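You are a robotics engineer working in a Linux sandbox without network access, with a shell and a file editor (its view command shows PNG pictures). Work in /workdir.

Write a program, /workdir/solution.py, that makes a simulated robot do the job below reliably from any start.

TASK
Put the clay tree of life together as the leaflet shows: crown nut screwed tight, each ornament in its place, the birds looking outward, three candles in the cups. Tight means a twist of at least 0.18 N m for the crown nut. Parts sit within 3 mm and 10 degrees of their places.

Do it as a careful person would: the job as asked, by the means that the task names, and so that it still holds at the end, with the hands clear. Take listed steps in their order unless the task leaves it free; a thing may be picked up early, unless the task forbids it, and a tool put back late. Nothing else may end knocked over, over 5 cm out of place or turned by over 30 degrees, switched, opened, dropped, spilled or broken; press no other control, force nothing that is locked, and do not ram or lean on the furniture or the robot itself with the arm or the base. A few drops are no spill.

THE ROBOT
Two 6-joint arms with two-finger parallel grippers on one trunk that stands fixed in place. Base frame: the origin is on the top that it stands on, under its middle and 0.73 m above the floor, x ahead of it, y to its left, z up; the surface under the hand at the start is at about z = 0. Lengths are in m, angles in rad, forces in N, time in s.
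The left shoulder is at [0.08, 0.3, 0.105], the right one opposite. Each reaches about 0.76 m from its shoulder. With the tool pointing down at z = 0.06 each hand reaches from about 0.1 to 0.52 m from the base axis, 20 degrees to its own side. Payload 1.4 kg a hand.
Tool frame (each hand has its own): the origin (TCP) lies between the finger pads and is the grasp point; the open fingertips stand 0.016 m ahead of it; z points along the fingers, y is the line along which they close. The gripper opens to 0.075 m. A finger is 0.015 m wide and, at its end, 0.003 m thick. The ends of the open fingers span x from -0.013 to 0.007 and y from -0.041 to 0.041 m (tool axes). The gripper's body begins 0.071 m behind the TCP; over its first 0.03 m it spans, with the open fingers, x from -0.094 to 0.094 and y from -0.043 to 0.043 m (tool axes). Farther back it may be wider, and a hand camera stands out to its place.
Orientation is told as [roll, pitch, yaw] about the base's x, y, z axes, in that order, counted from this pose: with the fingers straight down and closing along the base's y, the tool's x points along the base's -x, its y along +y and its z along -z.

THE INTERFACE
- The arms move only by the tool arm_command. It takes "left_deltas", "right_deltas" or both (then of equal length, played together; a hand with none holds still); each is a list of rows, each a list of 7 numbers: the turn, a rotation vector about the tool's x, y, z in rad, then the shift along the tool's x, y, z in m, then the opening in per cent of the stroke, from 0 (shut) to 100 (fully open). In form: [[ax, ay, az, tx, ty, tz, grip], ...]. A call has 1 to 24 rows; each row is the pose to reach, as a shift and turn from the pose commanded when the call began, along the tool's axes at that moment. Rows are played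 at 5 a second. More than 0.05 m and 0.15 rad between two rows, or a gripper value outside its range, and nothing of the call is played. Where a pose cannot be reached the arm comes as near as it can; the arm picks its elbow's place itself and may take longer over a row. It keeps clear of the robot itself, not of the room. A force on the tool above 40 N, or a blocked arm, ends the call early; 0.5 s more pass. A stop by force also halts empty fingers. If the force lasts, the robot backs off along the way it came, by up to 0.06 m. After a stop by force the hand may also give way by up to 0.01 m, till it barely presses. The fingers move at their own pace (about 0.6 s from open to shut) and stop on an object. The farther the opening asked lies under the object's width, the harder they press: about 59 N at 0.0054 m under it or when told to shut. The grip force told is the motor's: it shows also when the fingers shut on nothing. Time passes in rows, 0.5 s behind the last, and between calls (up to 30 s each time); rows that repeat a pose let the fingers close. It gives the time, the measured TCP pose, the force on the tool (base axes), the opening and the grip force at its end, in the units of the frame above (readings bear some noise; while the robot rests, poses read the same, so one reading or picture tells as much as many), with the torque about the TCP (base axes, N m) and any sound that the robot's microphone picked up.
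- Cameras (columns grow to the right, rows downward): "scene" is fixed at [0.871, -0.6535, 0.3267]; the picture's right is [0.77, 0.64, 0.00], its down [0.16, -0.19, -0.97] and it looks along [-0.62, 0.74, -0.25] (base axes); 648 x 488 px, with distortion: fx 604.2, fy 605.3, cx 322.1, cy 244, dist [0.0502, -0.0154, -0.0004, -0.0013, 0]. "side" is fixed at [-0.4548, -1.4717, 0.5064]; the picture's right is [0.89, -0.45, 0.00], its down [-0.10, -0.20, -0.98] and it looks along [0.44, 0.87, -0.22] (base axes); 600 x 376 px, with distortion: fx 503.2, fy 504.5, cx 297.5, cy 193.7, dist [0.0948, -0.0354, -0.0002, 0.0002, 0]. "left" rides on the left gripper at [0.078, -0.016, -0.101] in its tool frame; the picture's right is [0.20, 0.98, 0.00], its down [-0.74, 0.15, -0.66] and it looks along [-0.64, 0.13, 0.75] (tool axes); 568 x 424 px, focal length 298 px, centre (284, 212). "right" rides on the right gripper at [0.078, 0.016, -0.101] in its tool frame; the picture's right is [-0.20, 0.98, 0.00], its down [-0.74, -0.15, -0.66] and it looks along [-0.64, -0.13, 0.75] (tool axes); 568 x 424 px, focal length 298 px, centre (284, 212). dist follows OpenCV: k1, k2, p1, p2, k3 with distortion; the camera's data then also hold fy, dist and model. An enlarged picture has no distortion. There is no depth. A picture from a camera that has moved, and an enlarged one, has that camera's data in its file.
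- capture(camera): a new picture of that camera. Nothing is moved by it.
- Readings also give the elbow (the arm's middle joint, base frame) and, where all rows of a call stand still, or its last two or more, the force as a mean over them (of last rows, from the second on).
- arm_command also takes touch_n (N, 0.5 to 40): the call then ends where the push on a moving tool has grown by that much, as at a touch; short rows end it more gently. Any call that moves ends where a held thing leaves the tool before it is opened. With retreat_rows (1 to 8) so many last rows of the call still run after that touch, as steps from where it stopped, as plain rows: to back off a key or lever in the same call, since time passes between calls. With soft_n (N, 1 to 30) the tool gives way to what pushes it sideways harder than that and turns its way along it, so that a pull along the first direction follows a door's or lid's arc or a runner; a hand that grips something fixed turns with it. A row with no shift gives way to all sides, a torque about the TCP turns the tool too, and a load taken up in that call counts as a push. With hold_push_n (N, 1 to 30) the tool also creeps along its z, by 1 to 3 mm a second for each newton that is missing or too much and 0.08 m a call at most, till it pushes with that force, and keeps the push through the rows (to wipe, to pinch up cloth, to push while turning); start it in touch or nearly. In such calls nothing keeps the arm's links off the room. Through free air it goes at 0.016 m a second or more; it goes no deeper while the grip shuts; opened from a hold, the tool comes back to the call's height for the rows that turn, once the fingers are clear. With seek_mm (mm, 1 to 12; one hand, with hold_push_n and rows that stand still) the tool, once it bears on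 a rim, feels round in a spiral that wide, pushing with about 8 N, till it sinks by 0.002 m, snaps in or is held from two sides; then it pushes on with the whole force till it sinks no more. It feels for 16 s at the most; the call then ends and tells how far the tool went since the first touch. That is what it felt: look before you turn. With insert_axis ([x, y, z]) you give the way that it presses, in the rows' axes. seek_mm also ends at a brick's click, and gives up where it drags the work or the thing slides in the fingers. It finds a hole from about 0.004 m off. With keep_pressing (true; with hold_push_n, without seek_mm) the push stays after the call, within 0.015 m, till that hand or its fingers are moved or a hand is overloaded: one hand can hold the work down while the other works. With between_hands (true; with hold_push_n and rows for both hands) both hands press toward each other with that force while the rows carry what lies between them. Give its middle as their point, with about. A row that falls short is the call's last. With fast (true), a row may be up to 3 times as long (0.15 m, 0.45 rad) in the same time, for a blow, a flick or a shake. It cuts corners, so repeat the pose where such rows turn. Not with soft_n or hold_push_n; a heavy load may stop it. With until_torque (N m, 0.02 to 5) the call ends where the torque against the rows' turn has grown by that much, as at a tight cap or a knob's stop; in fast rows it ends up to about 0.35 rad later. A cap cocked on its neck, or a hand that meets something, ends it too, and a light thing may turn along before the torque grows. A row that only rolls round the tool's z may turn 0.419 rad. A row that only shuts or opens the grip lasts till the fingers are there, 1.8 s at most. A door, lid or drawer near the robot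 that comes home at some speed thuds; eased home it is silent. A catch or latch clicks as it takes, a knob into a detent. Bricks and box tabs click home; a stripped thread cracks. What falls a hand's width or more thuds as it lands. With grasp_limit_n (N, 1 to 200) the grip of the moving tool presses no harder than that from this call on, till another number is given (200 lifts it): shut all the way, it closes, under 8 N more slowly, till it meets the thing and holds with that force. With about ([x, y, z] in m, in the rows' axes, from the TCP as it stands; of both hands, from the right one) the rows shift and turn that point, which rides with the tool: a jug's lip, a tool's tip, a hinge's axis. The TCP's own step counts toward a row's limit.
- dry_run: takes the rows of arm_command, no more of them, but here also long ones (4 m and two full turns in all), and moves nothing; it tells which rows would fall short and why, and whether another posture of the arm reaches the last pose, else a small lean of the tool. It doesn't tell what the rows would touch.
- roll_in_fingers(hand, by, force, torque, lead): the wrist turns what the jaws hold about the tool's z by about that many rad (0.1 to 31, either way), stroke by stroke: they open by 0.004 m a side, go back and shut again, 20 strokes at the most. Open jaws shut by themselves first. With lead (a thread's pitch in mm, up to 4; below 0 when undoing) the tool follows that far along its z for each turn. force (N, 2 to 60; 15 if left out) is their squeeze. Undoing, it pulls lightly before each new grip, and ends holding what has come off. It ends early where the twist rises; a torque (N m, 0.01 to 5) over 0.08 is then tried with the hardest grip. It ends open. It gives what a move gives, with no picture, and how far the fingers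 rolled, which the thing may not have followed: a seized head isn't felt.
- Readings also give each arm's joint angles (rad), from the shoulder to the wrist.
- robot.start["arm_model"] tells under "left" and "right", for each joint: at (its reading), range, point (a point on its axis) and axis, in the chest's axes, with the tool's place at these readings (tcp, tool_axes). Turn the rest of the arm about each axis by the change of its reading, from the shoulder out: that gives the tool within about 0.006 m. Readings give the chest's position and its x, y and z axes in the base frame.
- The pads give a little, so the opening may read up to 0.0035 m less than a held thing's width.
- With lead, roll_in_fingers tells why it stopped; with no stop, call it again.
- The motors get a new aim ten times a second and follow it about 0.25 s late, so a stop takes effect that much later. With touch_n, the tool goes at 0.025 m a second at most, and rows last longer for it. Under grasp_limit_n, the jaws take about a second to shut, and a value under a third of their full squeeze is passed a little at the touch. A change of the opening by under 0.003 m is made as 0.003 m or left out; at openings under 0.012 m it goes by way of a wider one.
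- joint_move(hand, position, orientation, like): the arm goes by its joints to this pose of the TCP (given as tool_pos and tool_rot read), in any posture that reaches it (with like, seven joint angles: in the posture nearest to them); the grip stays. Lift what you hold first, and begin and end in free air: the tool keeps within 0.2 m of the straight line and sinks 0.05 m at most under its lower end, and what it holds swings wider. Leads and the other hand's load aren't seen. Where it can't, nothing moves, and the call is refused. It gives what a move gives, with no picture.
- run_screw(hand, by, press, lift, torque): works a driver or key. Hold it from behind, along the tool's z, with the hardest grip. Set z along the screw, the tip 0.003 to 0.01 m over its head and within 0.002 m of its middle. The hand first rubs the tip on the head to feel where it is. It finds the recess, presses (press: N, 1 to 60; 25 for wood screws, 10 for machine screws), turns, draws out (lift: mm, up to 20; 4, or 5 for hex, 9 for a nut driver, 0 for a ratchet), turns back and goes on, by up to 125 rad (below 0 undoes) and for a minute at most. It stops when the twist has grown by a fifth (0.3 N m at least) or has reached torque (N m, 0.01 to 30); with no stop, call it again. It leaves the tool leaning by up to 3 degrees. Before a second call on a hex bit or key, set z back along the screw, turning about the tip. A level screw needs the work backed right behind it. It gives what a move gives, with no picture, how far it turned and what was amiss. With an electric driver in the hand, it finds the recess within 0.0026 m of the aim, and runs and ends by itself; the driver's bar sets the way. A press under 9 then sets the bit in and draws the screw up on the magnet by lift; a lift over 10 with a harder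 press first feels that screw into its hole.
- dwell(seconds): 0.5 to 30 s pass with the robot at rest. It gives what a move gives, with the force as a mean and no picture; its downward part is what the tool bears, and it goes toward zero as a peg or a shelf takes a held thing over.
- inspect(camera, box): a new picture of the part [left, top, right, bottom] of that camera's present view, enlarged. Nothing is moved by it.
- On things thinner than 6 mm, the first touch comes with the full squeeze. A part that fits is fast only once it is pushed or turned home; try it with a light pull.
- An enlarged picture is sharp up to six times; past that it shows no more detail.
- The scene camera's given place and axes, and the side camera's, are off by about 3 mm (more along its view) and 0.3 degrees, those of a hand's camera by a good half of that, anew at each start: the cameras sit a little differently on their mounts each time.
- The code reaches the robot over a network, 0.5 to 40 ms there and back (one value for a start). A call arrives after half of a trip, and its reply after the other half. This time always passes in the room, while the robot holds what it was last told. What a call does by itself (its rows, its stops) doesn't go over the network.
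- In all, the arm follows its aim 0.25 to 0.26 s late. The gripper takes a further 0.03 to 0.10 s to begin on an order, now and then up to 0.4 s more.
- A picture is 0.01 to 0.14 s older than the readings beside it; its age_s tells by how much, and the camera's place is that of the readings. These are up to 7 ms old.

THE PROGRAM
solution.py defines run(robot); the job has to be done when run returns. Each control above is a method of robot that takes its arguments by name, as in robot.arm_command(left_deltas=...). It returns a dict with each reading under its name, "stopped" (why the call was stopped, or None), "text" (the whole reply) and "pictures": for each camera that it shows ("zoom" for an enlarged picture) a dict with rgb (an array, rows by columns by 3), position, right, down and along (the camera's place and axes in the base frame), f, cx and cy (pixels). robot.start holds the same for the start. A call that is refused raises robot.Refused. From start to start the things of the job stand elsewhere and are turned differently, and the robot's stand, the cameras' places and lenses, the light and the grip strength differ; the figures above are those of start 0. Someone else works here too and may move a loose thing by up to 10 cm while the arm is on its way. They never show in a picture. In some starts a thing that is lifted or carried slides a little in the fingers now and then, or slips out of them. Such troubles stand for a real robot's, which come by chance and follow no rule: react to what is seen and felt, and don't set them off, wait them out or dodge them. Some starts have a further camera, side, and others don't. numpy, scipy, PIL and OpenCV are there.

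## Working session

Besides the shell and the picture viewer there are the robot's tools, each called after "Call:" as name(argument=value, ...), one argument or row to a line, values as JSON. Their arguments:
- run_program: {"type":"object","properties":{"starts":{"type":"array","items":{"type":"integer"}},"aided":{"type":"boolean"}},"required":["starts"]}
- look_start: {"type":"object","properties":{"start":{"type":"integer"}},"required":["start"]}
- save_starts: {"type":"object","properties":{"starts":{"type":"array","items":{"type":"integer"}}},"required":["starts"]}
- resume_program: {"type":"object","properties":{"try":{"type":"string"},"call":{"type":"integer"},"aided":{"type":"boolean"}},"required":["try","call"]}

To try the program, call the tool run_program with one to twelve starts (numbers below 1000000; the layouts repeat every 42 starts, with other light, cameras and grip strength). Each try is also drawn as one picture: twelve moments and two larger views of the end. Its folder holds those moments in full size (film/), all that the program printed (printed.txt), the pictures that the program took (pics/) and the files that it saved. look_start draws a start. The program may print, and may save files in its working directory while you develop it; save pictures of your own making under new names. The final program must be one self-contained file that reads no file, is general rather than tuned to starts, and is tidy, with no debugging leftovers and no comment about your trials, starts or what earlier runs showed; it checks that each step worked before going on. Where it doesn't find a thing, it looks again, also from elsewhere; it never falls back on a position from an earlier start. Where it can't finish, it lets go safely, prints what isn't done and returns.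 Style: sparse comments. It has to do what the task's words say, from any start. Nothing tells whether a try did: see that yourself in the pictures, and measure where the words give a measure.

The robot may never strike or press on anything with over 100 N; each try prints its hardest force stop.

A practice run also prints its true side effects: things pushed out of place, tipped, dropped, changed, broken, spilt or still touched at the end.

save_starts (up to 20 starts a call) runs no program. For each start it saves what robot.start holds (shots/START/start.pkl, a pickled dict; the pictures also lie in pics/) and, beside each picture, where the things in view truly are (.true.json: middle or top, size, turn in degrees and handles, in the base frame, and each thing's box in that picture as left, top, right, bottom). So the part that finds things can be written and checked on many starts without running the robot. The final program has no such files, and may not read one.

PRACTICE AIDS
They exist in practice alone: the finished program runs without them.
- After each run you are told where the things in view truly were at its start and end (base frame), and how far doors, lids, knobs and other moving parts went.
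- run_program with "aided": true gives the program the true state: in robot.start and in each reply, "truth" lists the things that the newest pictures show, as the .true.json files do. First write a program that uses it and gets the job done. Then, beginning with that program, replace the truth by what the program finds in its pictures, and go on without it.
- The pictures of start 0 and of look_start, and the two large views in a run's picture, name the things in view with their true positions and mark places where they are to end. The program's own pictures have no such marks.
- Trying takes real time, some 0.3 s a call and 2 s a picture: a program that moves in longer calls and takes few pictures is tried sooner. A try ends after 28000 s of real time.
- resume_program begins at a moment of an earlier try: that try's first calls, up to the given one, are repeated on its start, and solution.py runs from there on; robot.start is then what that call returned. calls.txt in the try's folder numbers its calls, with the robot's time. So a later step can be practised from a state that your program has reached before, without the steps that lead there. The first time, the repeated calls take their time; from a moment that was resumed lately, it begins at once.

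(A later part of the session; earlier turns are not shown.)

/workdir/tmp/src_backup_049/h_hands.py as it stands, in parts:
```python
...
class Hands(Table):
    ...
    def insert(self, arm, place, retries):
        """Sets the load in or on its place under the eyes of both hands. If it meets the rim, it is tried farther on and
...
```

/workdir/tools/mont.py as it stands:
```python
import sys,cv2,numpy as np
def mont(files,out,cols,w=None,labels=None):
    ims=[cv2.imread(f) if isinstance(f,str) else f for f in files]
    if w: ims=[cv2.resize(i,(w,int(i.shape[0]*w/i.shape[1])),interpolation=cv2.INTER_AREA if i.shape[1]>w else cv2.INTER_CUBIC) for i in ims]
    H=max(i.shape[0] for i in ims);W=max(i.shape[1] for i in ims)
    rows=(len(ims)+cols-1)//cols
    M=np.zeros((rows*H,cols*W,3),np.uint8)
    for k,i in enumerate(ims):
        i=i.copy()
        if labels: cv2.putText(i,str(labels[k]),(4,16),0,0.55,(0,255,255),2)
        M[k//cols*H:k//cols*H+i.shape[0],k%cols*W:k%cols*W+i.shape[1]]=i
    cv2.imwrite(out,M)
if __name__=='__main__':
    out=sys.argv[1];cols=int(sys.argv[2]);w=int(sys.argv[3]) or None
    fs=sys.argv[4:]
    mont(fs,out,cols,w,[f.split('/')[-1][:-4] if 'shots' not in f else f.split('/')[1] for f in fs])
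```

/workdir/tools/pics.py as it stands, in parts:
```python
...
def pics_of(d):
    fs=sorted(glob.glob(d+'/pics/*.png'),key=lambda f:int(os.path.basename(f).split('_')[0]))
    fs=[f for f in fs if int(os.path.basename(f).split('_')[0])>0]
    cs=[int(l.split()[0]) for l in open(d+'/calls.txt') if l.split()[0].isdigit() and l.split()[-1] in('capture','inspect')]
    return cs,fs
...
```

View /workdir/tmp/m1.png

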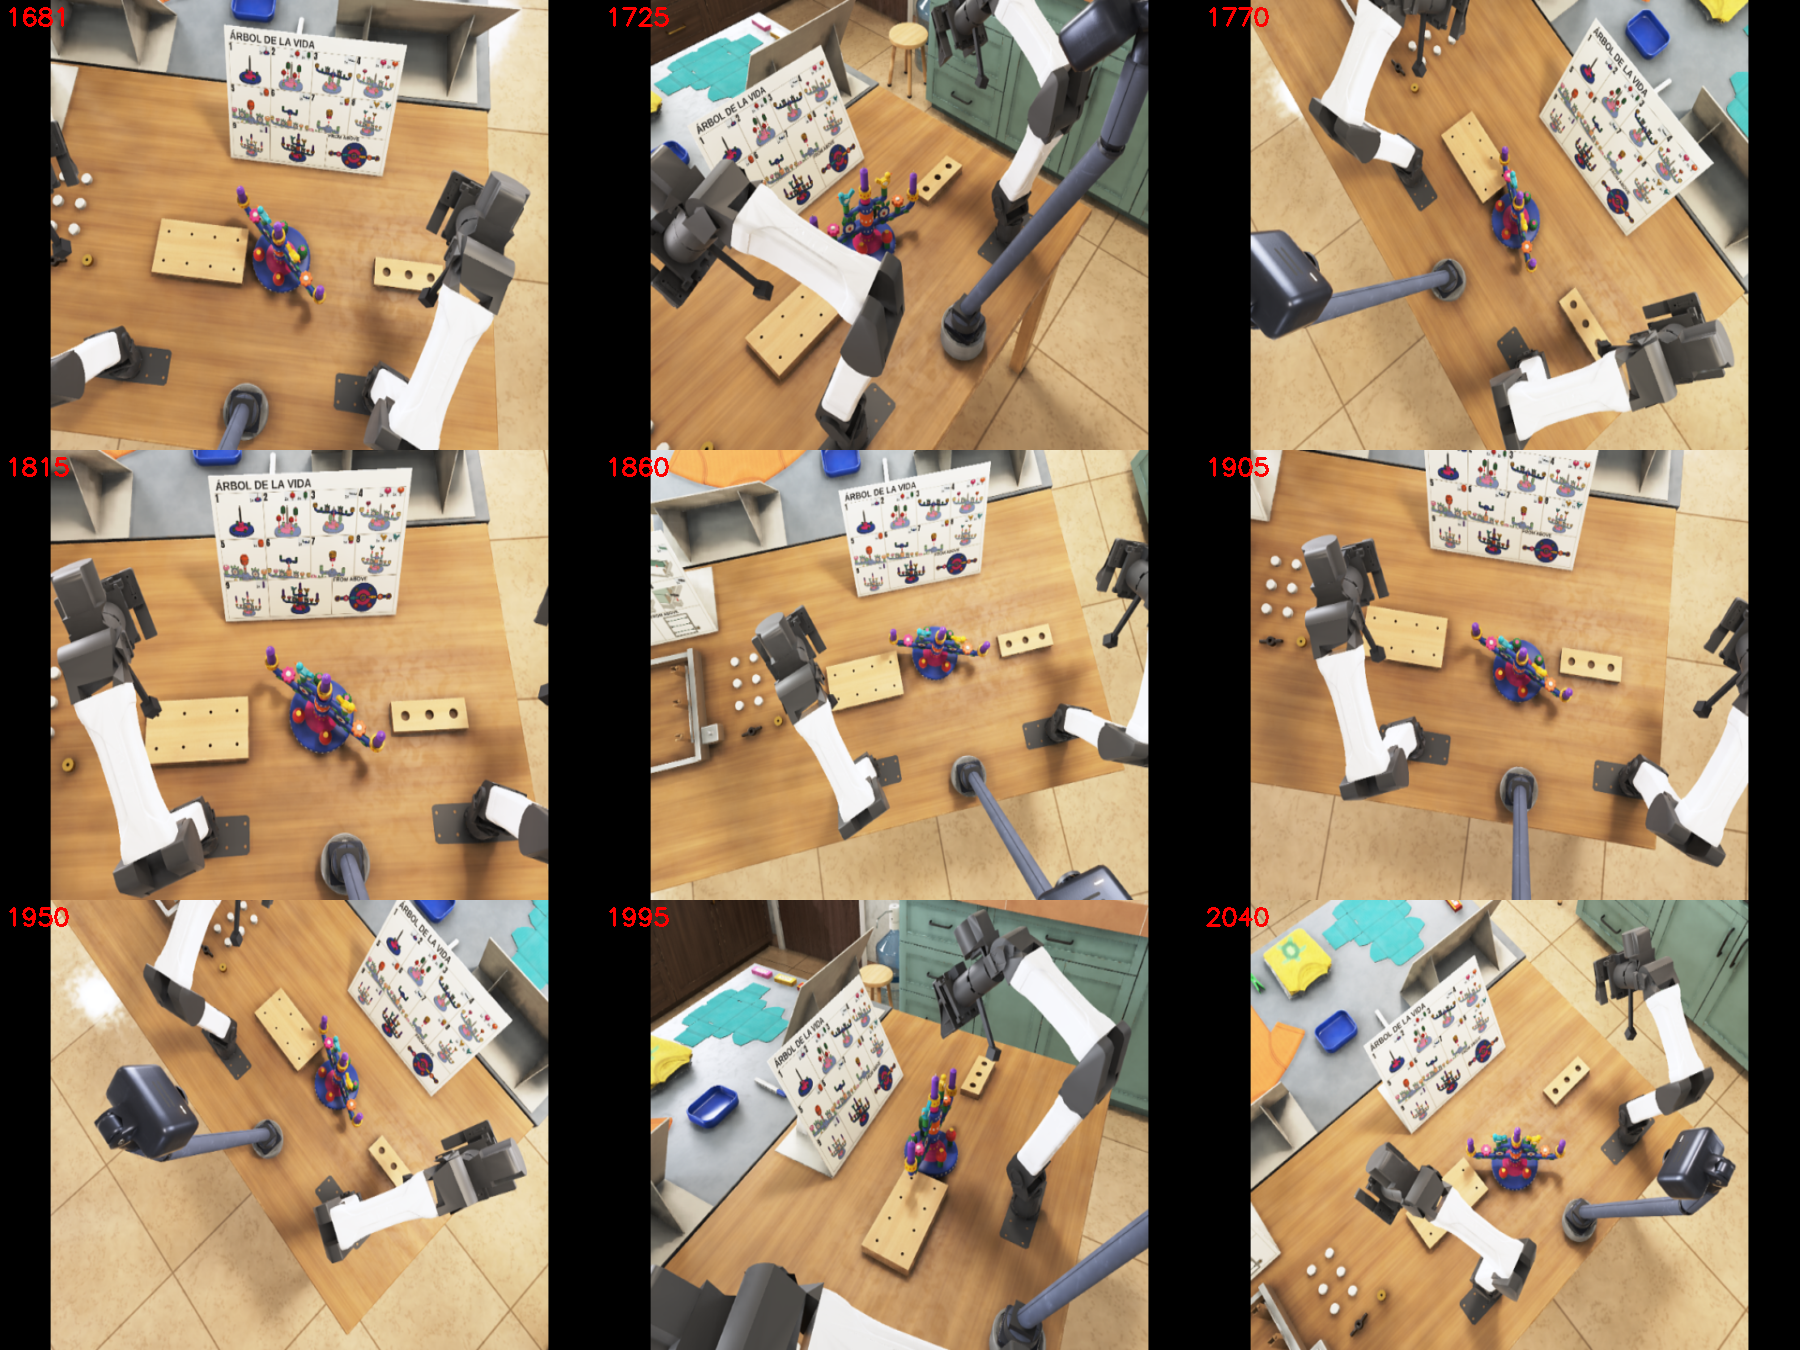

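Call:
run_program(
  starts=[2084,2129,2173,2216,2259,2306,2350,2398,2443],
)

```text
start 2084: the program ran to its end; ended at 1301 s after 904 calls; force stops 0; side effects: none; picture: runs/052_start2084/film.png
truly, at the start (base frame, m): tree foot middle [0.332, 0.04, 0.075], turned 10.0 degrees; long bough middle [0.454, 0.351, 0.031], turned -96.0 degrees; trunk bead middle [0.457, -0.19, 0.018], turned 9.0 degrees; short bough middle [0.47, -0.264, 0.021], turned 172.0 degrees; clay cactus middle [0.449, 0.125, 0.026], turned 2.0 degrees; clay pomegranate middle [0.178, 0.286, 0.02], turned 168.0 degrees; clay flower middle [0.13, 0.075, 0.016], turned 94.0 degrees; clay bird middle [0.325, -0.108, 0.007], turned 112.0 degrees; clay bird middle [0.378, 0.271, 0.015], turned -35.0 degrees; clay flower middle [0.156, 0.159, 0.016], turned 81.0 degrees; clay cactus middle [0.145, 0.205, 0.026], turned 0.0 degrees; clay pomegranate middle [0.381, 0.355, 0.02], turned -1.0 degrees; purple candle middle [0.19, -0.153, 0.034], turned -160.0 degrees; purple candle middle [0.187, 0.002, 0.034], turned 86.0 degrees; purple candle middle [0.195, -0.112, 0.034], turned -79.0 degrees; crown nut middle [0.476, -0.029, 0.017], turned 13.0 degrees
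truly, at the end (base frame, m): tree foot middle [0.319, 0.016, 0.075], turned -96.0 degrees; long bough middle [0.319, 0.016, 0.081], turned 84.0 degrees; trunk bead middle [0.319, 0.016, 0.094], turned 36.0 degrees; short bough middle [0.319, 0.016, 0.133], turned -97.0 degrees; clay cactus middle [0.364, 0.047, 0.047], turned 39.0 degrees; clay pomegranate middle [0.274, -0.016, 0.041], turned -36.0 degrees; clay flower middle [0.31, -0.073, 0.085], turned 69.0 degrees; clay bird middle [0.325, 0.064, 0.163], turned 83.0 degrees; clay bird middle [0.313, -0.032, 0.163], turned -97.0 degrees; clay flower middle [0.329, 0.106, 0.085], turned 99.0 degrees; clay cactus middle [0.356, -0.024, 0.047], turned -36.0 degrees; clay pomegranate middle [0.282, 0.056, 0.041], turned -54.0 degrees; purple candle middle [0.304, -0.118, 0.122], turned -157.0 degrees; purple candle middle [0.319, 0.016, 0.19], turned 102.0 degrees; purple candle middle [0.333, 0.151, 0.122], turned -11.0 degrees; crown nut middle [0.319, 0.016, 0.155], turned -5.0 degrees
foot: the teal bird is not where it was
The tree of life is put together.

start 2129: the program ran to its end; ended at 1294 s after 900 calls; force stops 0; side effects: none; picture: runs/052_start2129/film.png
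truly, at the start (base frame, m): tree foot middle [0.285, 0.038, 0.075], turned -102.0 degrees; long bough middle [0.475, 0.275, 0.031], turned -88.0 degrees; trunk bead middle [0.256, -0.439, 0.018], turned 48.0 degrees; short bough middle [0.179, -0.125, 0.021], turned -54.0 degrees; clay cactus middle [0.399, 0.371, 0.026], turned -98.0 degrees; clay pomegranate middle [0.091, 0.166, 0.02], turned 24.0 degrees; clay flower middle [0.324, 0.409, 0.016], turned -33.0 degrees; clay bird middle [0.328, -0.102, 0.007], turned -93.0 degrees; clay bird middle [0.408, 0.247, 0.007], turned -165.0 degrees; clay flower middle [0.247, 0.395, 0.016], turned -176.0 degrees; clay cactus middle [0.557, 0.33, 0.026], turned 146.0 degrees; clay pomegranate middle [0.48, 0.082, 0.02], turned -44.0 degrees; purple candle middle [0.411, -0.213, 0.034], turned 150.0 degrees; purple candle middle [0.283, -0.408, 0.009], turned -4.0 degrees; purple candle middle [0.404, -0.276, 0.034], turned 1.0 degrees; crown nut middle [0.482, -0.248, 0.017], turned -86.0 degrees
truly, at the end (base frame, m): tree foot middle [0.289, 0.038, 0.075], turned -128.0 degrees; long bough middle [0.289, 0.038, 0.081], turned -129.0 degrees; trunk bead middle [0.287, 0.038, 0.094], turned 57.0 degrees; short bough middle [0.289, 0.038, 0.133], turned -128.0 degrees; clay cactus middle [0.344, 0.041, 0.047], turned -98.0 degrees; clay pomegranate middle [0.234, 0.035, 0.041], turned -94.0 degrees; clay flower middle [0.233, -0.032, 0.085], turned 127.0 degrees; clay bird middle [0.318, 0.076, 0.163], turned 52.0 degrees; clay bird middle [0.259, 0.0, 0.163], turned -127.0 degrees; clay flower middle [0.345, 0.108, 0.085], turned -39.0 degrees; clay cactus middle [0.299, -0.016, 0.047], turned -112.0 degrees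; clay pomegranate middle [0.278, 0.091, 0.041], turned -141.0 degrees; purple candle middle [0.289, 0.037, 0.19], turned -143.0 degrees; purple candle middle [0.205, -0.067, 0.122], turned -96.0 degrees; purple candle middle [0.374, 0.143, 0.122], turned 27.0 degrees; crown nut middle [0.289, 0.038, 0.155], turned -95.0 degrees
The tree of life is put together.

start 2173: the program ran to its end; ended at 1410 s after 961 calls; force stops 0; side effects: none; picture: runs/052_start2173/film.png
truly, at the start (base frame, m): tree foot middle [0.332, -0.125, 0.075], turned -25.0 degrees; long bough middle [0.481, 0.168, 0.031], turned -88.0 degrees; trunk bead middle [0.484, -0.429, 0.018], turned -1.0 degrees; short bough middle [0.459, -0.329, 0.021], turned 33.0 degrees; clay cactus middle [0.131, -0.1, 0.026], turned -53.0 degrees; clay pomegranate middle [0.199, -0.063, 0.02], turned 105.0 degrees; clay flower middle [0.421, 0.23, 0.016], turned -59.0 degrees; clay bird middle [0.445, 0.326, 0.007], turned 67.0 degrees; clay bird middle [0.33, 0.028, 0.015], turned -175.0 degrees; clay flower middle [0.134, 0.057, 0.016], turned -144.0 degrees; clay cactus middle [0.427, 0.289, 0.026], turned -104.0 degrees; clay pomegranate middle [0.152, 0.281, 0.012], turned -115.0 degrees; purple candle middle [0.166, -0.515, 0.034], turned 88.0 degrees; purple candle middle [0.392, -0.47, 0.034], turned 78.0 degrees; purple candle middle [0.236, -0.326, 0.034], turned -126.0 degrees; crown nut middle [0.497, -0.113, 0.017], turned 42.0 degrees
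truly, at the end (base frame, m): tree foot middle [0.36, -0.078, 0.075], turned -127.0 degrees; long bough middle [0.36, -0.077, 0.081], turned -126.0 degrees; trunk bead middle [0.359, -0.079, 0.094], turned 57.0 degrees; short bough middle [0.36, -0.078, 0.133], turned 53.0 degrees; clay cactus middle [0.414, -0.074, 0.047], turned -128.0 degrees; clay pomegranate middle [0.349, -0.025, 0.041], turned 118.0 degrees; clay flower middle [0.307, -0.15, 0.085], turned -113.0 degrees; clay bird middle [0.389, -0.04, 0.163], turned 53.0 degrees; clay bird middle [0.33, -0.116, 0.163], turned -128.0 degrees; clay flower middle [0.413, -0.005, 0.085], turned 143.0 degrees; clay cactus middle [0.371, -0.132, 0.047], turned -83.0 degrees; clay pomegranate middle [0.306, -0.082, 0.041], turned 161.0 degrees; purple candle middle [0.44, 0.031, 0.122], turned 151.0 degrees; purple candle middle [0.281, -0.187, 0.122], turned 157.0 degrees; purple candle middle [0.36, -0.078, 0.19], turned -131.0 degrees; crown nut middle [0.36, -0.078, 0.155], turned -25.0 degrees
front right pomegranate: the arm was stopped
The tree of life is put together.

start 2216: the program ran to its end; ended at 2437 s after 1460 calls; force stops 0; side effects: none; picture: runs/052_start2216/film.png
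truly, at the start (base frame, m): tree foot middle [0.276, -0.126, 0.075], turned -87.0 degrees; long bough middle [0.464, 0.226, 0.031], turned 90.0 degrees; trunk bead middle [0.376, 0.061, 0.018], turned 159.0 degrees; short bough middle [0.394, -0.41, 0.021], turned -166.0 degrees; clay cactus middle [0.134, -0.029, 0.026], turned 94.0 degrees; clay pomegranate middle [0.154, 0.28, 0.02], turned 170.0 degrees; clay flower middle [0.056, 0.169, 0.016], turned -84.0 degrees; clay bird middle [0.409, -0.072, 0.007], turned -168.0 degrees; clay bird middle [0.414, -0.008, 0.015], turned 7.0 degrees; clay flower middle [0.13, 0.131, 0.016], turned 26.0 degrees; clay cactus middle [0.131, 0.037, 0.026], turned -126.0 degrees; clay pomegranate middle [0.384, 0.244, 0.02], turned 7.0 degrees; purple candle middle [0.159, -0.179, 0.034], turned 83.0 degrees; purple candle middle [0.139, -0.373, 0.034], turned -41.0 degrees; purple candle middle [0.392, -0.299, 0.034], turned 27.0 degrees; crown nut middle [0.278, -0.249, 0.017], turned -83.0 degrees
truly, at the end (base frame, m): tree foot middle [0.32, -0.189, 0.075], turned -90.0 degrees; long bough middle [0.32, -0.189, 0.081], turned 90.0 degrees; trunk bead middle [0.32, -0.19, 0.094], turned -168.0 degrees; short bough middle [0.319, -0.19, 0.133], turned -90.0 degrees; clay cactus middle [0.36, -0.225, 0.047], turned -28.0 degrees; clay pomegranate middle [0.279, -0.225, 0.041], turned 47.0 degrees; clay flower middle [0.32, -0.279, 0.085], turned 158.0 degrees; clay bird middle [0.319, -0.142, 0.163], turned 90.0 degrees; clay bird middle [0.319, -0.238, 0.163], turned -91.0 degrees; clay flower middle [0.161, -0.114, 0.016], turned -161.0 degrees; clay cactus middle [0.361, -0.153, 0.047], turned 166.0 degrees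; clay pomegranate middle [0.279, -0.153, 0.041], turned -97.0 degrees; purple candle middle [0.32, -0.19, 0.19], turned 6.0 degrees; purple candle middle [0.32, -0.324, 0.122], turned -92.0 degrees; purple candle middle [0.32, -0.054, 0.122], turned 18.0 degrees; crown nut middle [0.32, -0.189, 0.155], turned 176.0 degrees
orange flower: the arm was stopped
orange flower: the arm was stopped
orange flower: the orange flower is not seen on its seat
short bough: the crown nut is not where it was
pink flower: the pink flower cannot be reached
pink flower: the pink flower cannot be reached
pink flower: the pink flower cannot be reached
pink flower: the pink flower cannot be reached
pink flower: the pink flower cannot be reached
pink flower: the pink flower cannot be reached
pink flower: the pink flower cannot be reached
pink flower: the pink flower cannot be reached
pink flower: the pink flower cannot be reached
pink flower: the pink flower cannot be reached
pink flower: the pink flower cannot be reached
pink flower: the pink flower cannot be reached
pink flower: the pink flower cannot be reached
pink flower: the pink flower cannot be reached
pink flower: the pink flower cannot be reached
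pink flower: the pink flower cannot be reached
pink flower: the pink flower cannot be reached
Not done: pink flower

start 2259: the program ran to its end; ended at 2535 s after 1480 calls; force stops 1, the hardest at 40 N; side effects: none; picture: runs/052_start2259/film.png
truly, at the start (base frame, m): tree foot middle [0.329, 0.032, 0.075], turned 179.0 degrees; long bough middle [0.475, 0.309, 0.031], turned -98.0 degrees; trunk bead middle [0.196, 0.073, 0.018], turned -64.0 degrees; short bough middle [0.45, -0.159, 0.021], turned 128.0 degrees; clay cactus middle [0.395, 0.175, 0.026], turned -56.0 degrees; clay pomegranate middle [0.138, 0.285, 0.012], turned -168.0 degrees; clay flower middle [0.421, 0.373, 0.016], turned 100.0 degrees; clay bird middle [0.165, -0.002, 0.007], turned -1.0 degrees; clay bird middle [0.185, 0.368, 0.007], turned -85.0 degrees; clay flower middle [0.127, 0.079, 0.016], turned -57.0 degrees; clay cactus middle [0.446, 0.205, 0.021], turned -114.0 degrees; clay pomegranate middle [0.465, -0.056, 0.02], turned -148.0 degrees; purple candle middle [0.392, -0.39, 0.034], turned 171.0 degrees; purple candle middle [0.42, -0.314, 0.034], turned 109.0 degrees; purple candle middle [0.342, -0.094, 0.034], turned -17.0 degrees; crown nut middle [0.227, -0.386, 0.017], turned 86.0 degrees
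truly, at the end (base frame, m): tree foot middle [0.283, 0.011, 0.075], turned -121.0 degrees; long bough middle [0.283, 0.011, 0.081], turned 60.0 degrees; trunk bead middle [0.282, 0.011, 0.094], turned -102.0 degrees; short bough middle [0.283, 0.011, 0.133], turned -121.0 degrees; clay cactus middle [0.336, 0.021, 0.047], turned -31.0 degrees; clay pomegranate middle [0.23, 0.001, 0.041], turned 40.0 degrees; clay flower middle [0.238, -0.067, 0.085], turned -77.0 degrees; clay bird middle [0.308, 0.052, 0.163], turned 60.0 degrees; clay bird middle [0.258, -0.03, 0.163], turned -120.0 degrees; clay flower middle [0.328, 0.089, 0.085], turned -121.0 degrees; clay cactus middle [0.3, -0.041, 0.047], turned 74.0 degrees; clay pomegranate middle [0.266, 0.063, 0.041], turned -152.0 degrees; purple candle middle [0.351, 0.127, 0.122], turned 163.0 degrees; purple candle middle [0.214, -0.106, 0.122], turned 177.0 degrees; purple candle middle [0.283, 0.01, 0.19], turned -17.0 degrees; crown nut middle [0.283, 0.011, 0.155], turned 156.0 degrees
front right pomegranate: the fingers did not close as they should
front right pomegranate: the pomegranate is not where it was
back right cactus: the cactus left the fingers
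back right cactus: no cactus is to be found
back right cactus: the cactus is not where it was
back right cactus: the cactus is not held so that it can be put down there
orange flower: the orange flower is not where it was
The tree of life is put together.

start 2306: the program ran to its end; ended at 1410 s after 945 calls; force stops 0; side effects: none; picture: runs/052_start2306/film.png
truly, at the start (base frame, m): tree foot middle [0.301, -0.07, 0.075], turned -118.0 degrees; long bough middle [0.45, 0.116, 0.031], turned 88.0 degrees; trunk bead middle [0.35, -0.294, 0.018], turned 97.0 degrees; short bough middle [0.428, -0.412, 0.021], turned 0.0 degrees; clay cactus middle [0.206, 0.211, 0.012], turned -91.0 degrees; clay pomegranate middle [0.392, 0.141, 0.02], turned 50.0 degrees; clay flower middle [0.474, 0.336, 0.016], turned 143.0 degrees; clay bird middle [0.094, 0.173, 0.007], turned -81.0 degrees; clay bird middle [0.128, 0.098, 0.007], turned -116.0 degrees; clay flower middle [0.169, 0.236, 0.016], turned -163.0 degrees; clay cactus middle [0.535, 0.109, 0.026], turned 11.0 degrees; clay pomegranate middle [0.183, 0.085, 0.02], turned -11.0 degrees; purple candle middle [0.501, -0.281, 0.034], turned -164.0 degrees; purple candle middle [0.232, -0.198, 0.034], turned -126.0 degrees; purple candle middle [0.222, -0.473, 0.034], turned -12.0 degrees; crown nut middle [0.453, -0.202, 0.017], turned -125.0 degrees
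truly, at the end (base frame, m): tree foot middle [0.328, -0.031, 0.075], turned -133.0 degrees; long bough middle [0.328, -0.031, 0.081], turned 48.0 degrees; trunk bead middle [0.327, -0.032, 0.094], turned 109.0 degrees; short bough middle [0.328, -0.031, 0.133], turned 47.0 degrees; clay cactus middle [0.334, -0.086, 0.047], turned 158.0 degrees; clay pomegranate middle [0.273, -0.03, 0.041], turned 35.0 degrees; clay flower middle [0.268, -0.098, 0.085], turned 19.0 degrees; clay bird middle [0.361, 0.004, 0.163], turned 48.0 degrees; clay bird middle [0.295, -0.067, 0.163], turned -132.0 degrees; clay flower middle [0.388, 0.037, 0.085], turned -132.0 degrees; clay cactus middle [0.382, -0.032, 0.047], turned -102.0 degrees; clay pomegranate middle [0.322, 0.022, 0.041], turned 65.0 degrees; purple candle middle [0.418, 0.069, 0.122], turned -134.0 degrees; purple candle middle [0.328, -0.032, 0.19], turned -168.0 degrees; purple candle middle [0.237, -0.132, 0.122], turned 42.0 degrees; crown nut middle [0.328, -0.031, 0.155], turned -169.0 degrees
teal bird: the arm was stopped
teal bird: the arm was stopped
The tree of life is put together.

start 2350: the program ran to its end; ended at 1320 s after 909 calls; force stops 0; side effects: none; picture: runs/052_start2350/film.png
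truly, at the start (base frame, m): tree foot middle [0.33, -0.08, 0.075], turned -90.0 degrees; long bough middle [0.465, 0.227, 0.031], turned -98.0 degrees; trunk bead middle [0.163, -0.123, 0.018], turned -176.0 degrees; short bough middle [0.517, -0.451, 0.021], turned 170.0 degrees; clay cactus middle [0.223, 0.312, 0.026], turned -77.0 degrees; clay pomegranate middle [0.354, 0.353, 0.02], turned 132.0 degrees; clay flower middle [0.391, 0.177, 0.016], turned 158.0 degrees; clay bird middle [0.118, 0.145, 0.015], turned 18.0 degrees; clay bird middle [0.474, 0.062, 0.007], turned -63.0 degrees; clay flower middle [0.319, -0.194, 0.016], turned -178.0 degrees; clay cactus middle [0.132, 0.038, 0.026], turned 44.0 degrees; clay pomegranate middle [0.409, -0.241, 0.02], turned -48.0 degrees; purple candle middle [0.465, -0.034, 0.034], turned 119.0 degrees; purple candle middle [0.489, -0.212, 0.034], turned -100.0 degrees; purple candle middle [0.467, -0.115, 0.034], turned 162.0 degrees; crown nut middle [0.188, -0.022, 0.017], turned 102.0 degrees
truly, at the end (base frame, m): tree foot middle [0.323, -0.031, 0.075], turned -105.0 degrees; long bough middle [0.323, -0.031, 0.081], turned -107.0 degrees; trunk bead middle [0.322, -0.032, 0.094], turned 167.0 degrees; short bough middle [0.322, -0.031, 0.133], turned -106.0 degrees; clay cactus middle [0.353, -0.077, 0.047], turned -91.0 degrees; clay pomegranate middle [0.274, -0.055, 0.041], turned -13.0 degrees; clay flower middle [0.296, -0.116, 0.085], turned 74.0 degrees; clay bird middle [0.336, 0.015, 0.163], turned 73.0 degrees; clay bird middle [0.309, -0.077, 0.163], turned -107.0 degrees; clay flower middle [0.35, 0.055, 0.085], turned -147.0 degrees; clay cactus middle [0.371, -0.008, 0.047], turned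 -60.0 degrees; clay pomegranate middle [0.292, 0.014, 0.041], turned -41.0 degrees; purple candle middle [0.362, 0.099, 0.122], turned 168.0 degrees; purple candle middle [0.283, -0.16, 0.122], turned -77.0 degrees; purple candle middle [0.323, -0.032, 0.19], turned 169.0 degrees; crown nut middle [0.323, -0.031, 0.155], turned 38.0 degrees
The tree of life is put together.

start 2398: the program ran to its end; ended at 1356 s after 948 calls; force stops 0; side effects: none; picture: runs/052_start2398/film.png
truly, at the start (base frame, m): tree foot middle [0.28, -0.037, 0.075], turned -89.0 degrees; long bough middle [0.403, 0.177, 0.031], turned 87.0 degrees; trunk bead middle [0.161, -0.145, 0.018], turned -11.0 degrees; short bough middle [0.386, -0.234, 0.021], turned 33.0 degrees; clay cactus middle [0.242, 0.378, 0.026], turned 15.0 degrees; clay pomegranate middle [0.341, 0.16, 0.02], turned 72.0 degrees; clay flower middle [0.149, -0.003, 0.016], turned -118.0 degrees; clay bird middle [0.172, 0.404, 0.015], turned -162.0 degrees; clay bird middle [0.515, 0.243, 0.007], turned 38.0 degrees; clay flower middle [0.133, 0.22, 0.016], turned 132.0 degrees; clay cactus middle [0.1, 0.12, 0.026], turned -93.0 degrees; clay pomegranate middle [0.401, -0.143, 0.02], turned -82.0 degrees; purple candle middle [0.42, -0.043, 0.034], turned -156.0 degrees; purple candle middle [0.114, -0.154, 0.034], turned 114.0 degrees; purple candle middle [0.218, -0.431, 0.034], turned 125.0 degrees; crown nut middle [0.398, -0.32, 0.017], turned -162.0 degrees
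truly, at the end (base frame, m): tree foot middle [0.273, -0.041, 0.075], turned -100.0 degrees; long bough middle [0.273, -0.041, 0.081], turned 79.0 degrees; trunk bead middle [0.273, -0.04, 0.094], turned 62.0 degrees; short bough middle [0.272, -0.041, 0.133], turned 80.0 degrees; clay cactus middle [0.307, -0.083, 0.047], turned -56.0 degrees; clay pomegranate middle [0.226, -0.069, 0.041], turned 92.0 degrees; clay flower middle [0.255, -0.13, 0.085], turned -116.0 degrees; clay bird middle [0.281, 0.006, 0.163], turned 79.0 degrees; clay bird middle [0.264, -0.089, 0.163], turned -100.0 degrees; clay flower middle [0.291, 0.047, 0.085], turned -162.0 degrees; clay cactus middle [0.32, -0.012, 0.047], turned 5.0 degrees; clay pomegranate middle [0.238, 0.002, 0.041], turned -5.0 degrees; purple candle middle [0.272, -0.041, 0.19], turned -161.0 degrees; purple candle middle [0.3, 0.091, 0.122], turned -156.0 degrees; purple candle middle [0.246, -0.174, 0.122], turned -159.0 degrees; crown nut middle [0.273, -0.041, 0.155], turned -144.0 degrees
yellow bird: the yellow bird left the fingers
yellow bird: the yellow bird left the fingers
The tree of life is put together.

start 2443: the program ran to its end; ended at 1301 s after 896 calls; force stops 0; side effects: none; picture: runs/052_start2443/film.png
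truly, at the start (base frame, m): tree foot middle [0.331, -0.076, 0.075], turned -80.0 degrees; long bough middle [0.454, 0.239, 0.031], turned -85.0 degrees; trunk bead middle [0.482, -0.139, 0.018], turned -82.0 degrees; short bough middle [0.475, -0.421, 0.021], turned -119.0 degrees; clay cactus middle [0.168, -0.062, 0.026], turned -49.0 degrees; clay pomegranate middle [0.522, 0.263, 0.02], turned 158.0 degrees; clay flower middle [0.346, 0.318, 0.016], turned 113.0 degrees; clay bird middle [0.184, -0.183, 0.007], turned -77.0 degrees; clay bird middle [0.101, 0.033, 0.007], turned 79.0 degrees; clay flower middle [0.206, -0.168, 0.016], turned -23.0 degrees; clay cactus middle [0.197, 0.241, 0.026], turned 81.0 degrees; clay pomegranate middle [0.146, 0.087, 0.012], turned -6.0 degrees; purple candle middle [0.36, -0.209, 0.034], turned 82.0 degrees; purple candle middle [0.237, -0.258, 0.034], turned -70.0 degrees; purple candle middle [0.219, -0.303, 0.034], turned 5.0 degrees; crown nut middle [0.428, -0.222, 0.017], turned 131.0 degrees
truly, at the end (base frame, m): tree foot middle [0.328, -0.032, 0.075], turned -115.0 degrees; long bough middle [0.328, -0.031, 0.081], turned -116.0 degrees; trunk bead middle [0.328, -0.032, 0.094], turned -57.0 degrees; short bough middle [0.328, -0.032, 0.133], turned -116.0 degrees; clay cactus middle [0.38, -0.016, 0.047], turned -114.0 degrees; clay pomegranate middle [0.307, 0.018, 0.041], turned 94.0 degrees; clay flower middle [0.289, -0.113, 0.085], turned -55.0 degrees; clay bird middle [0.349, 0.011, 0.163], turned 64.0 degrees; clay bird middle [0.306, -0.075, 0.163], turned -116.0 degrees; clay flower middle [0.366, 0.05, 0.085], turned -11.0 degrees; clay cactus middle [0.351, -0.081, 0.047], turned 79.0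 degrees; clay pomegranate middle [0.276, -0.047, 0.041], turned -67.0 degrees; purple candle middle [0.329, -0.032, 0.19], turned 66.0 degrees; purple candle middle [0.387, 0.09, 0.122], turned -58.0 degrees; purple candle middle [0.269, -0.153, 0.122], turned 101.0 degrees; crown nut middle [0.328, -0.032, 0.155], turned 124.0 degrees
The tree of life is put together.
```

View /workdir/runs/052_start2216/film.png

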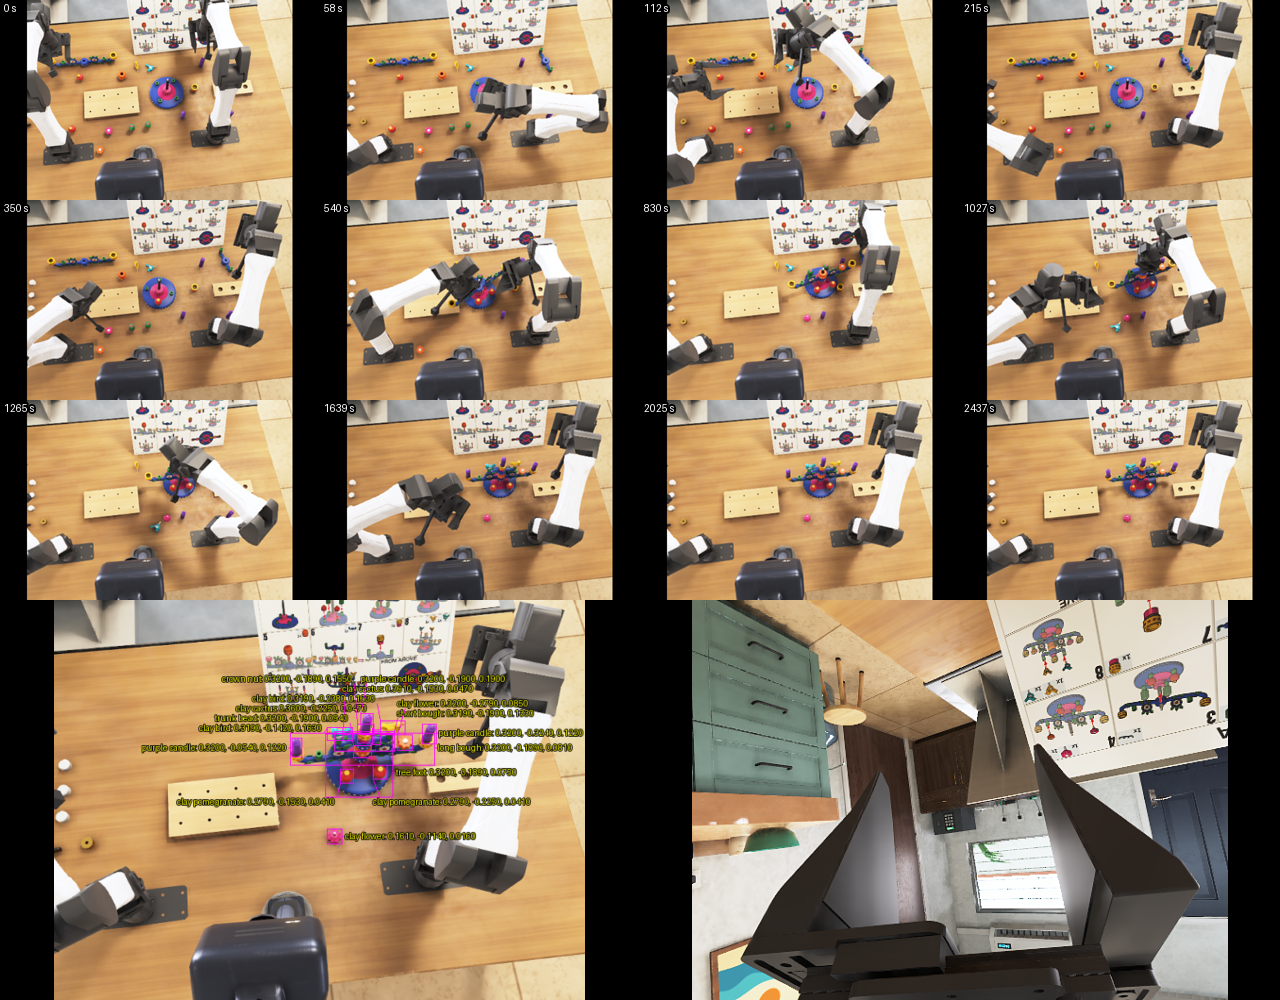

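```bash
cd /workdir; ls runs/052_start2216/pics | wc -l; ls runs/052_start2216/pics | head -5; cat tools/pics.py; grep -n "stop\|Stop" runs/052_start2216/calls.txt | head; grep -n "stop" runs/052_start2259/calls.txt | head -20; sed -n 1,3p runs/052_start2216/calls.txt
```

```text
1224
000_left.json
000_left.png
000_right.json
000_right.png
000_scene.json
"""pics.py run a b [cols width]: montage of the pictures taken in calls a..b"""
import sys,glob,cv2,os
sys.path.insert(0,'/workdir/tools')
from mont import mont
def pics_of(d):
    fs=sorted(glob.glob(d+'/pics/*.png'),key=lambda f:int(os.path.basename(f).split('_')[0]))
    fs=[f for f in fs if int(os.path.basename(f).split('_')[0])>0]
    cs=[int(l.split()[0]) for l in open(d+'/calls.txt') if l.split()[0].isdigit() and l.split()[-1] in('capture','inspect')]
    return cs,fs
if __name__=='__main__':
    d=sorted(glob.glob(f'/workdir/runs/{int(sys.argv[1]):03d}_*'))[0] if sys.argv[1].isdigit() else sys.argv[1]
    cs,fs=pics_of(d); print(len(cs),len(fs)); cs=cs[len(cs)-len(fs):] if len(cs)>len(fs) else cs
    sel=[(c,f) for c,f in zip(cs,fs) if int(sys.argv[2])<=c<=int(sys.argv[3])]
    a=[int(v) for v in sys.argv[4:]]+[4,400]
    mont([cv2.imread(f) for c,f in sel],'/workdir/tmp/m1.png',*(a[:2] if len(a)>2 else a),[f'{c} {os.path.basename(f)}' for c,f in sel])
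1 1.6 s capture
2 1.7 s capture
3 2.9 s joint_move
```

```bash
cd /workdir; python - <<'EOF'
import sys,cv2,os,glob,numpy as np
sys.path.insert(0,'tools')
from pics import pics_of
from mont import mont
d='runs/052_start2216'; cs,fs=pics_of(d); cs=cs[len(cs)-len(fs):]
T={int(l.split()[0]):float(l.split()[1]) for l in open(d+'/calls.txt') if l.split()[0].isdigit()}
sel=[(c,f) for c,f in zip(cs,fs) if 540<T[c]<1030]
print(len(sel))
sel=sel[::len(sel)//40+1]
mont([cv2.imread(f) for c,f in sel],'tmp/m1.png',8,240,[f'{c} {T[c]:.0f}' for c,f in sel])
EOF
```

```text
104
```

View /workdir/tmp/m1.png

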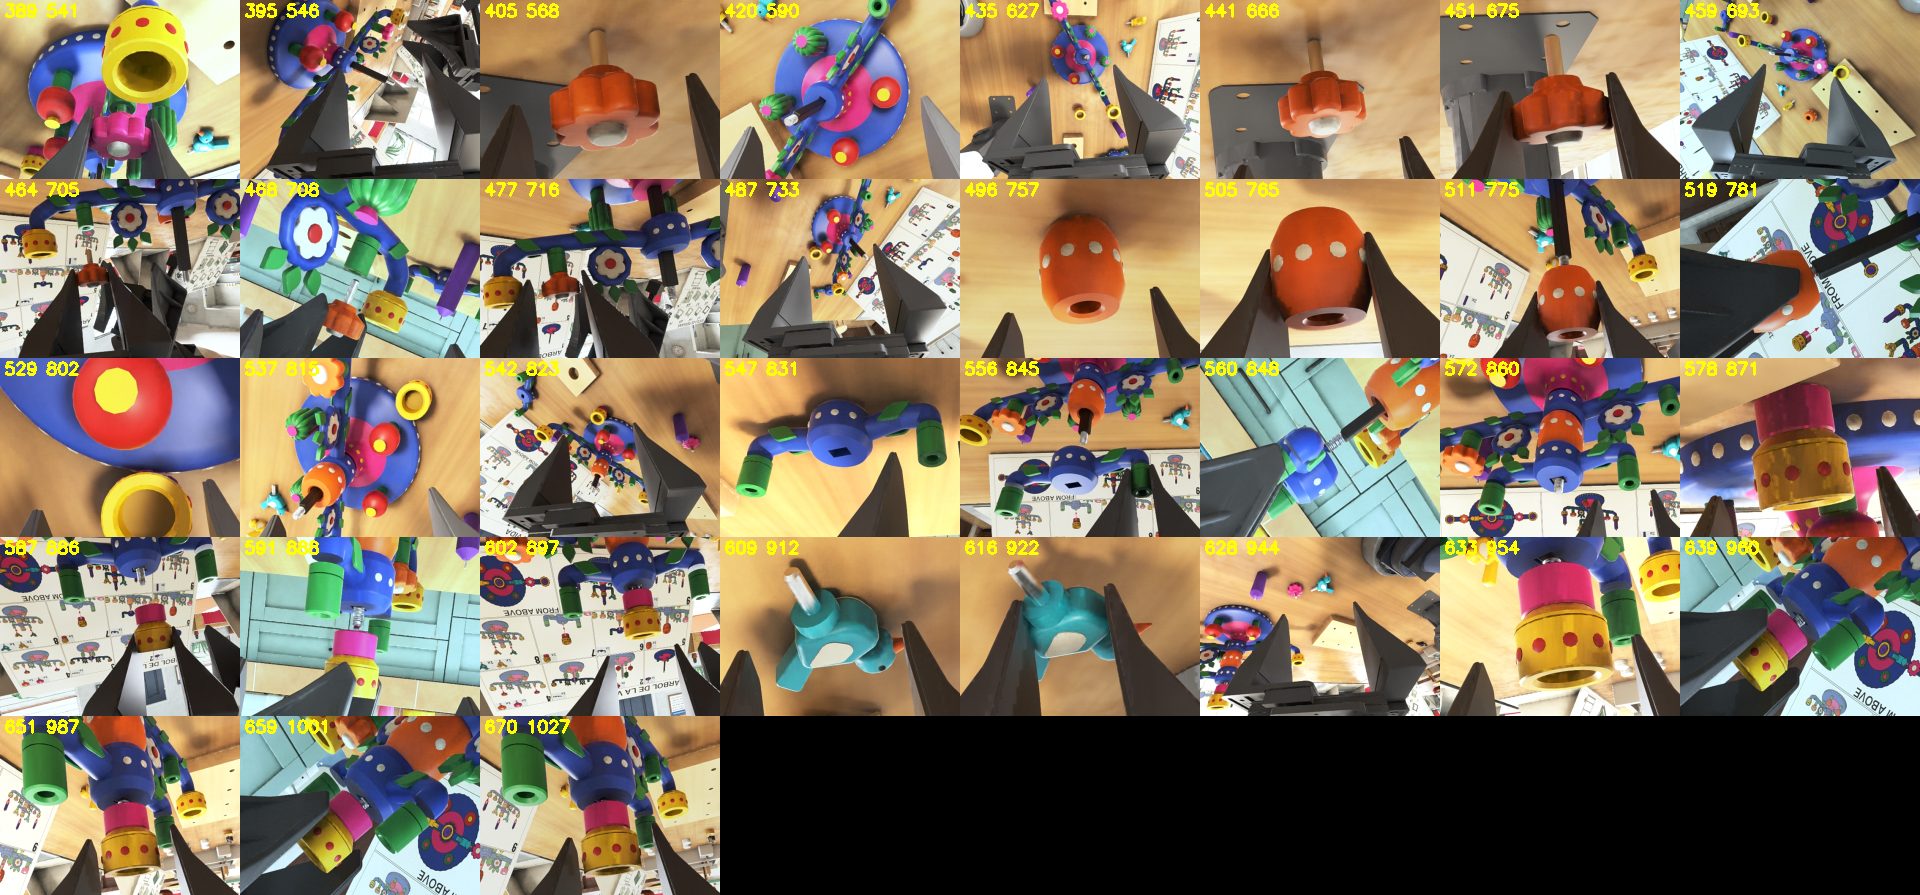

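```bash
cd /workdir; python tools/pics.py runs/052_start2216 459 495 5 380; sed -n 458,496p runs/052_start2216/calls.txt | tr '\n' ';'
```

```text
608 608
458 692.8 s arm_command;459 692.8 s capture;460 693.0 s inspect;461 696.0 s inspect;462 699.4 s arm_command;463 704.7 s arm_command;464 704.7 s inspect;465 704.7 s inspect;466 707.6 s arm_command;467 707.6 s inspect;468 707.6 s inspect;469 709.2 s arm_command;470 710.1 s arm_command;471 711.2 s arm_command;472 711.2 s inspect;473 711.3 s inspect;474 713.3 s arm_command;475 714.2 s arm_command;476 715.7 s arm_command;477 715.8 s inspect;478 715.8 s inspect;479 719.2 s arm_command;480 724.1 s arm_command;481 724.8 s joint_move;482 726.0 s arm_command;483 726.7 s joint_move;484 730.2 s arm_command;485 730.3 s capture;486 732.6 s arm_command;487 732.6 s capture;488 732.8 s inspect;489 738.8 s arm_command;490 744.2 s arm_command;491 745.1 s arm_command;492 745.1 s inspect;493 752.4 s arm_command;494 753.3 s arm_command;495 757.3 s arm_command;496 757.3 s inspect;
```

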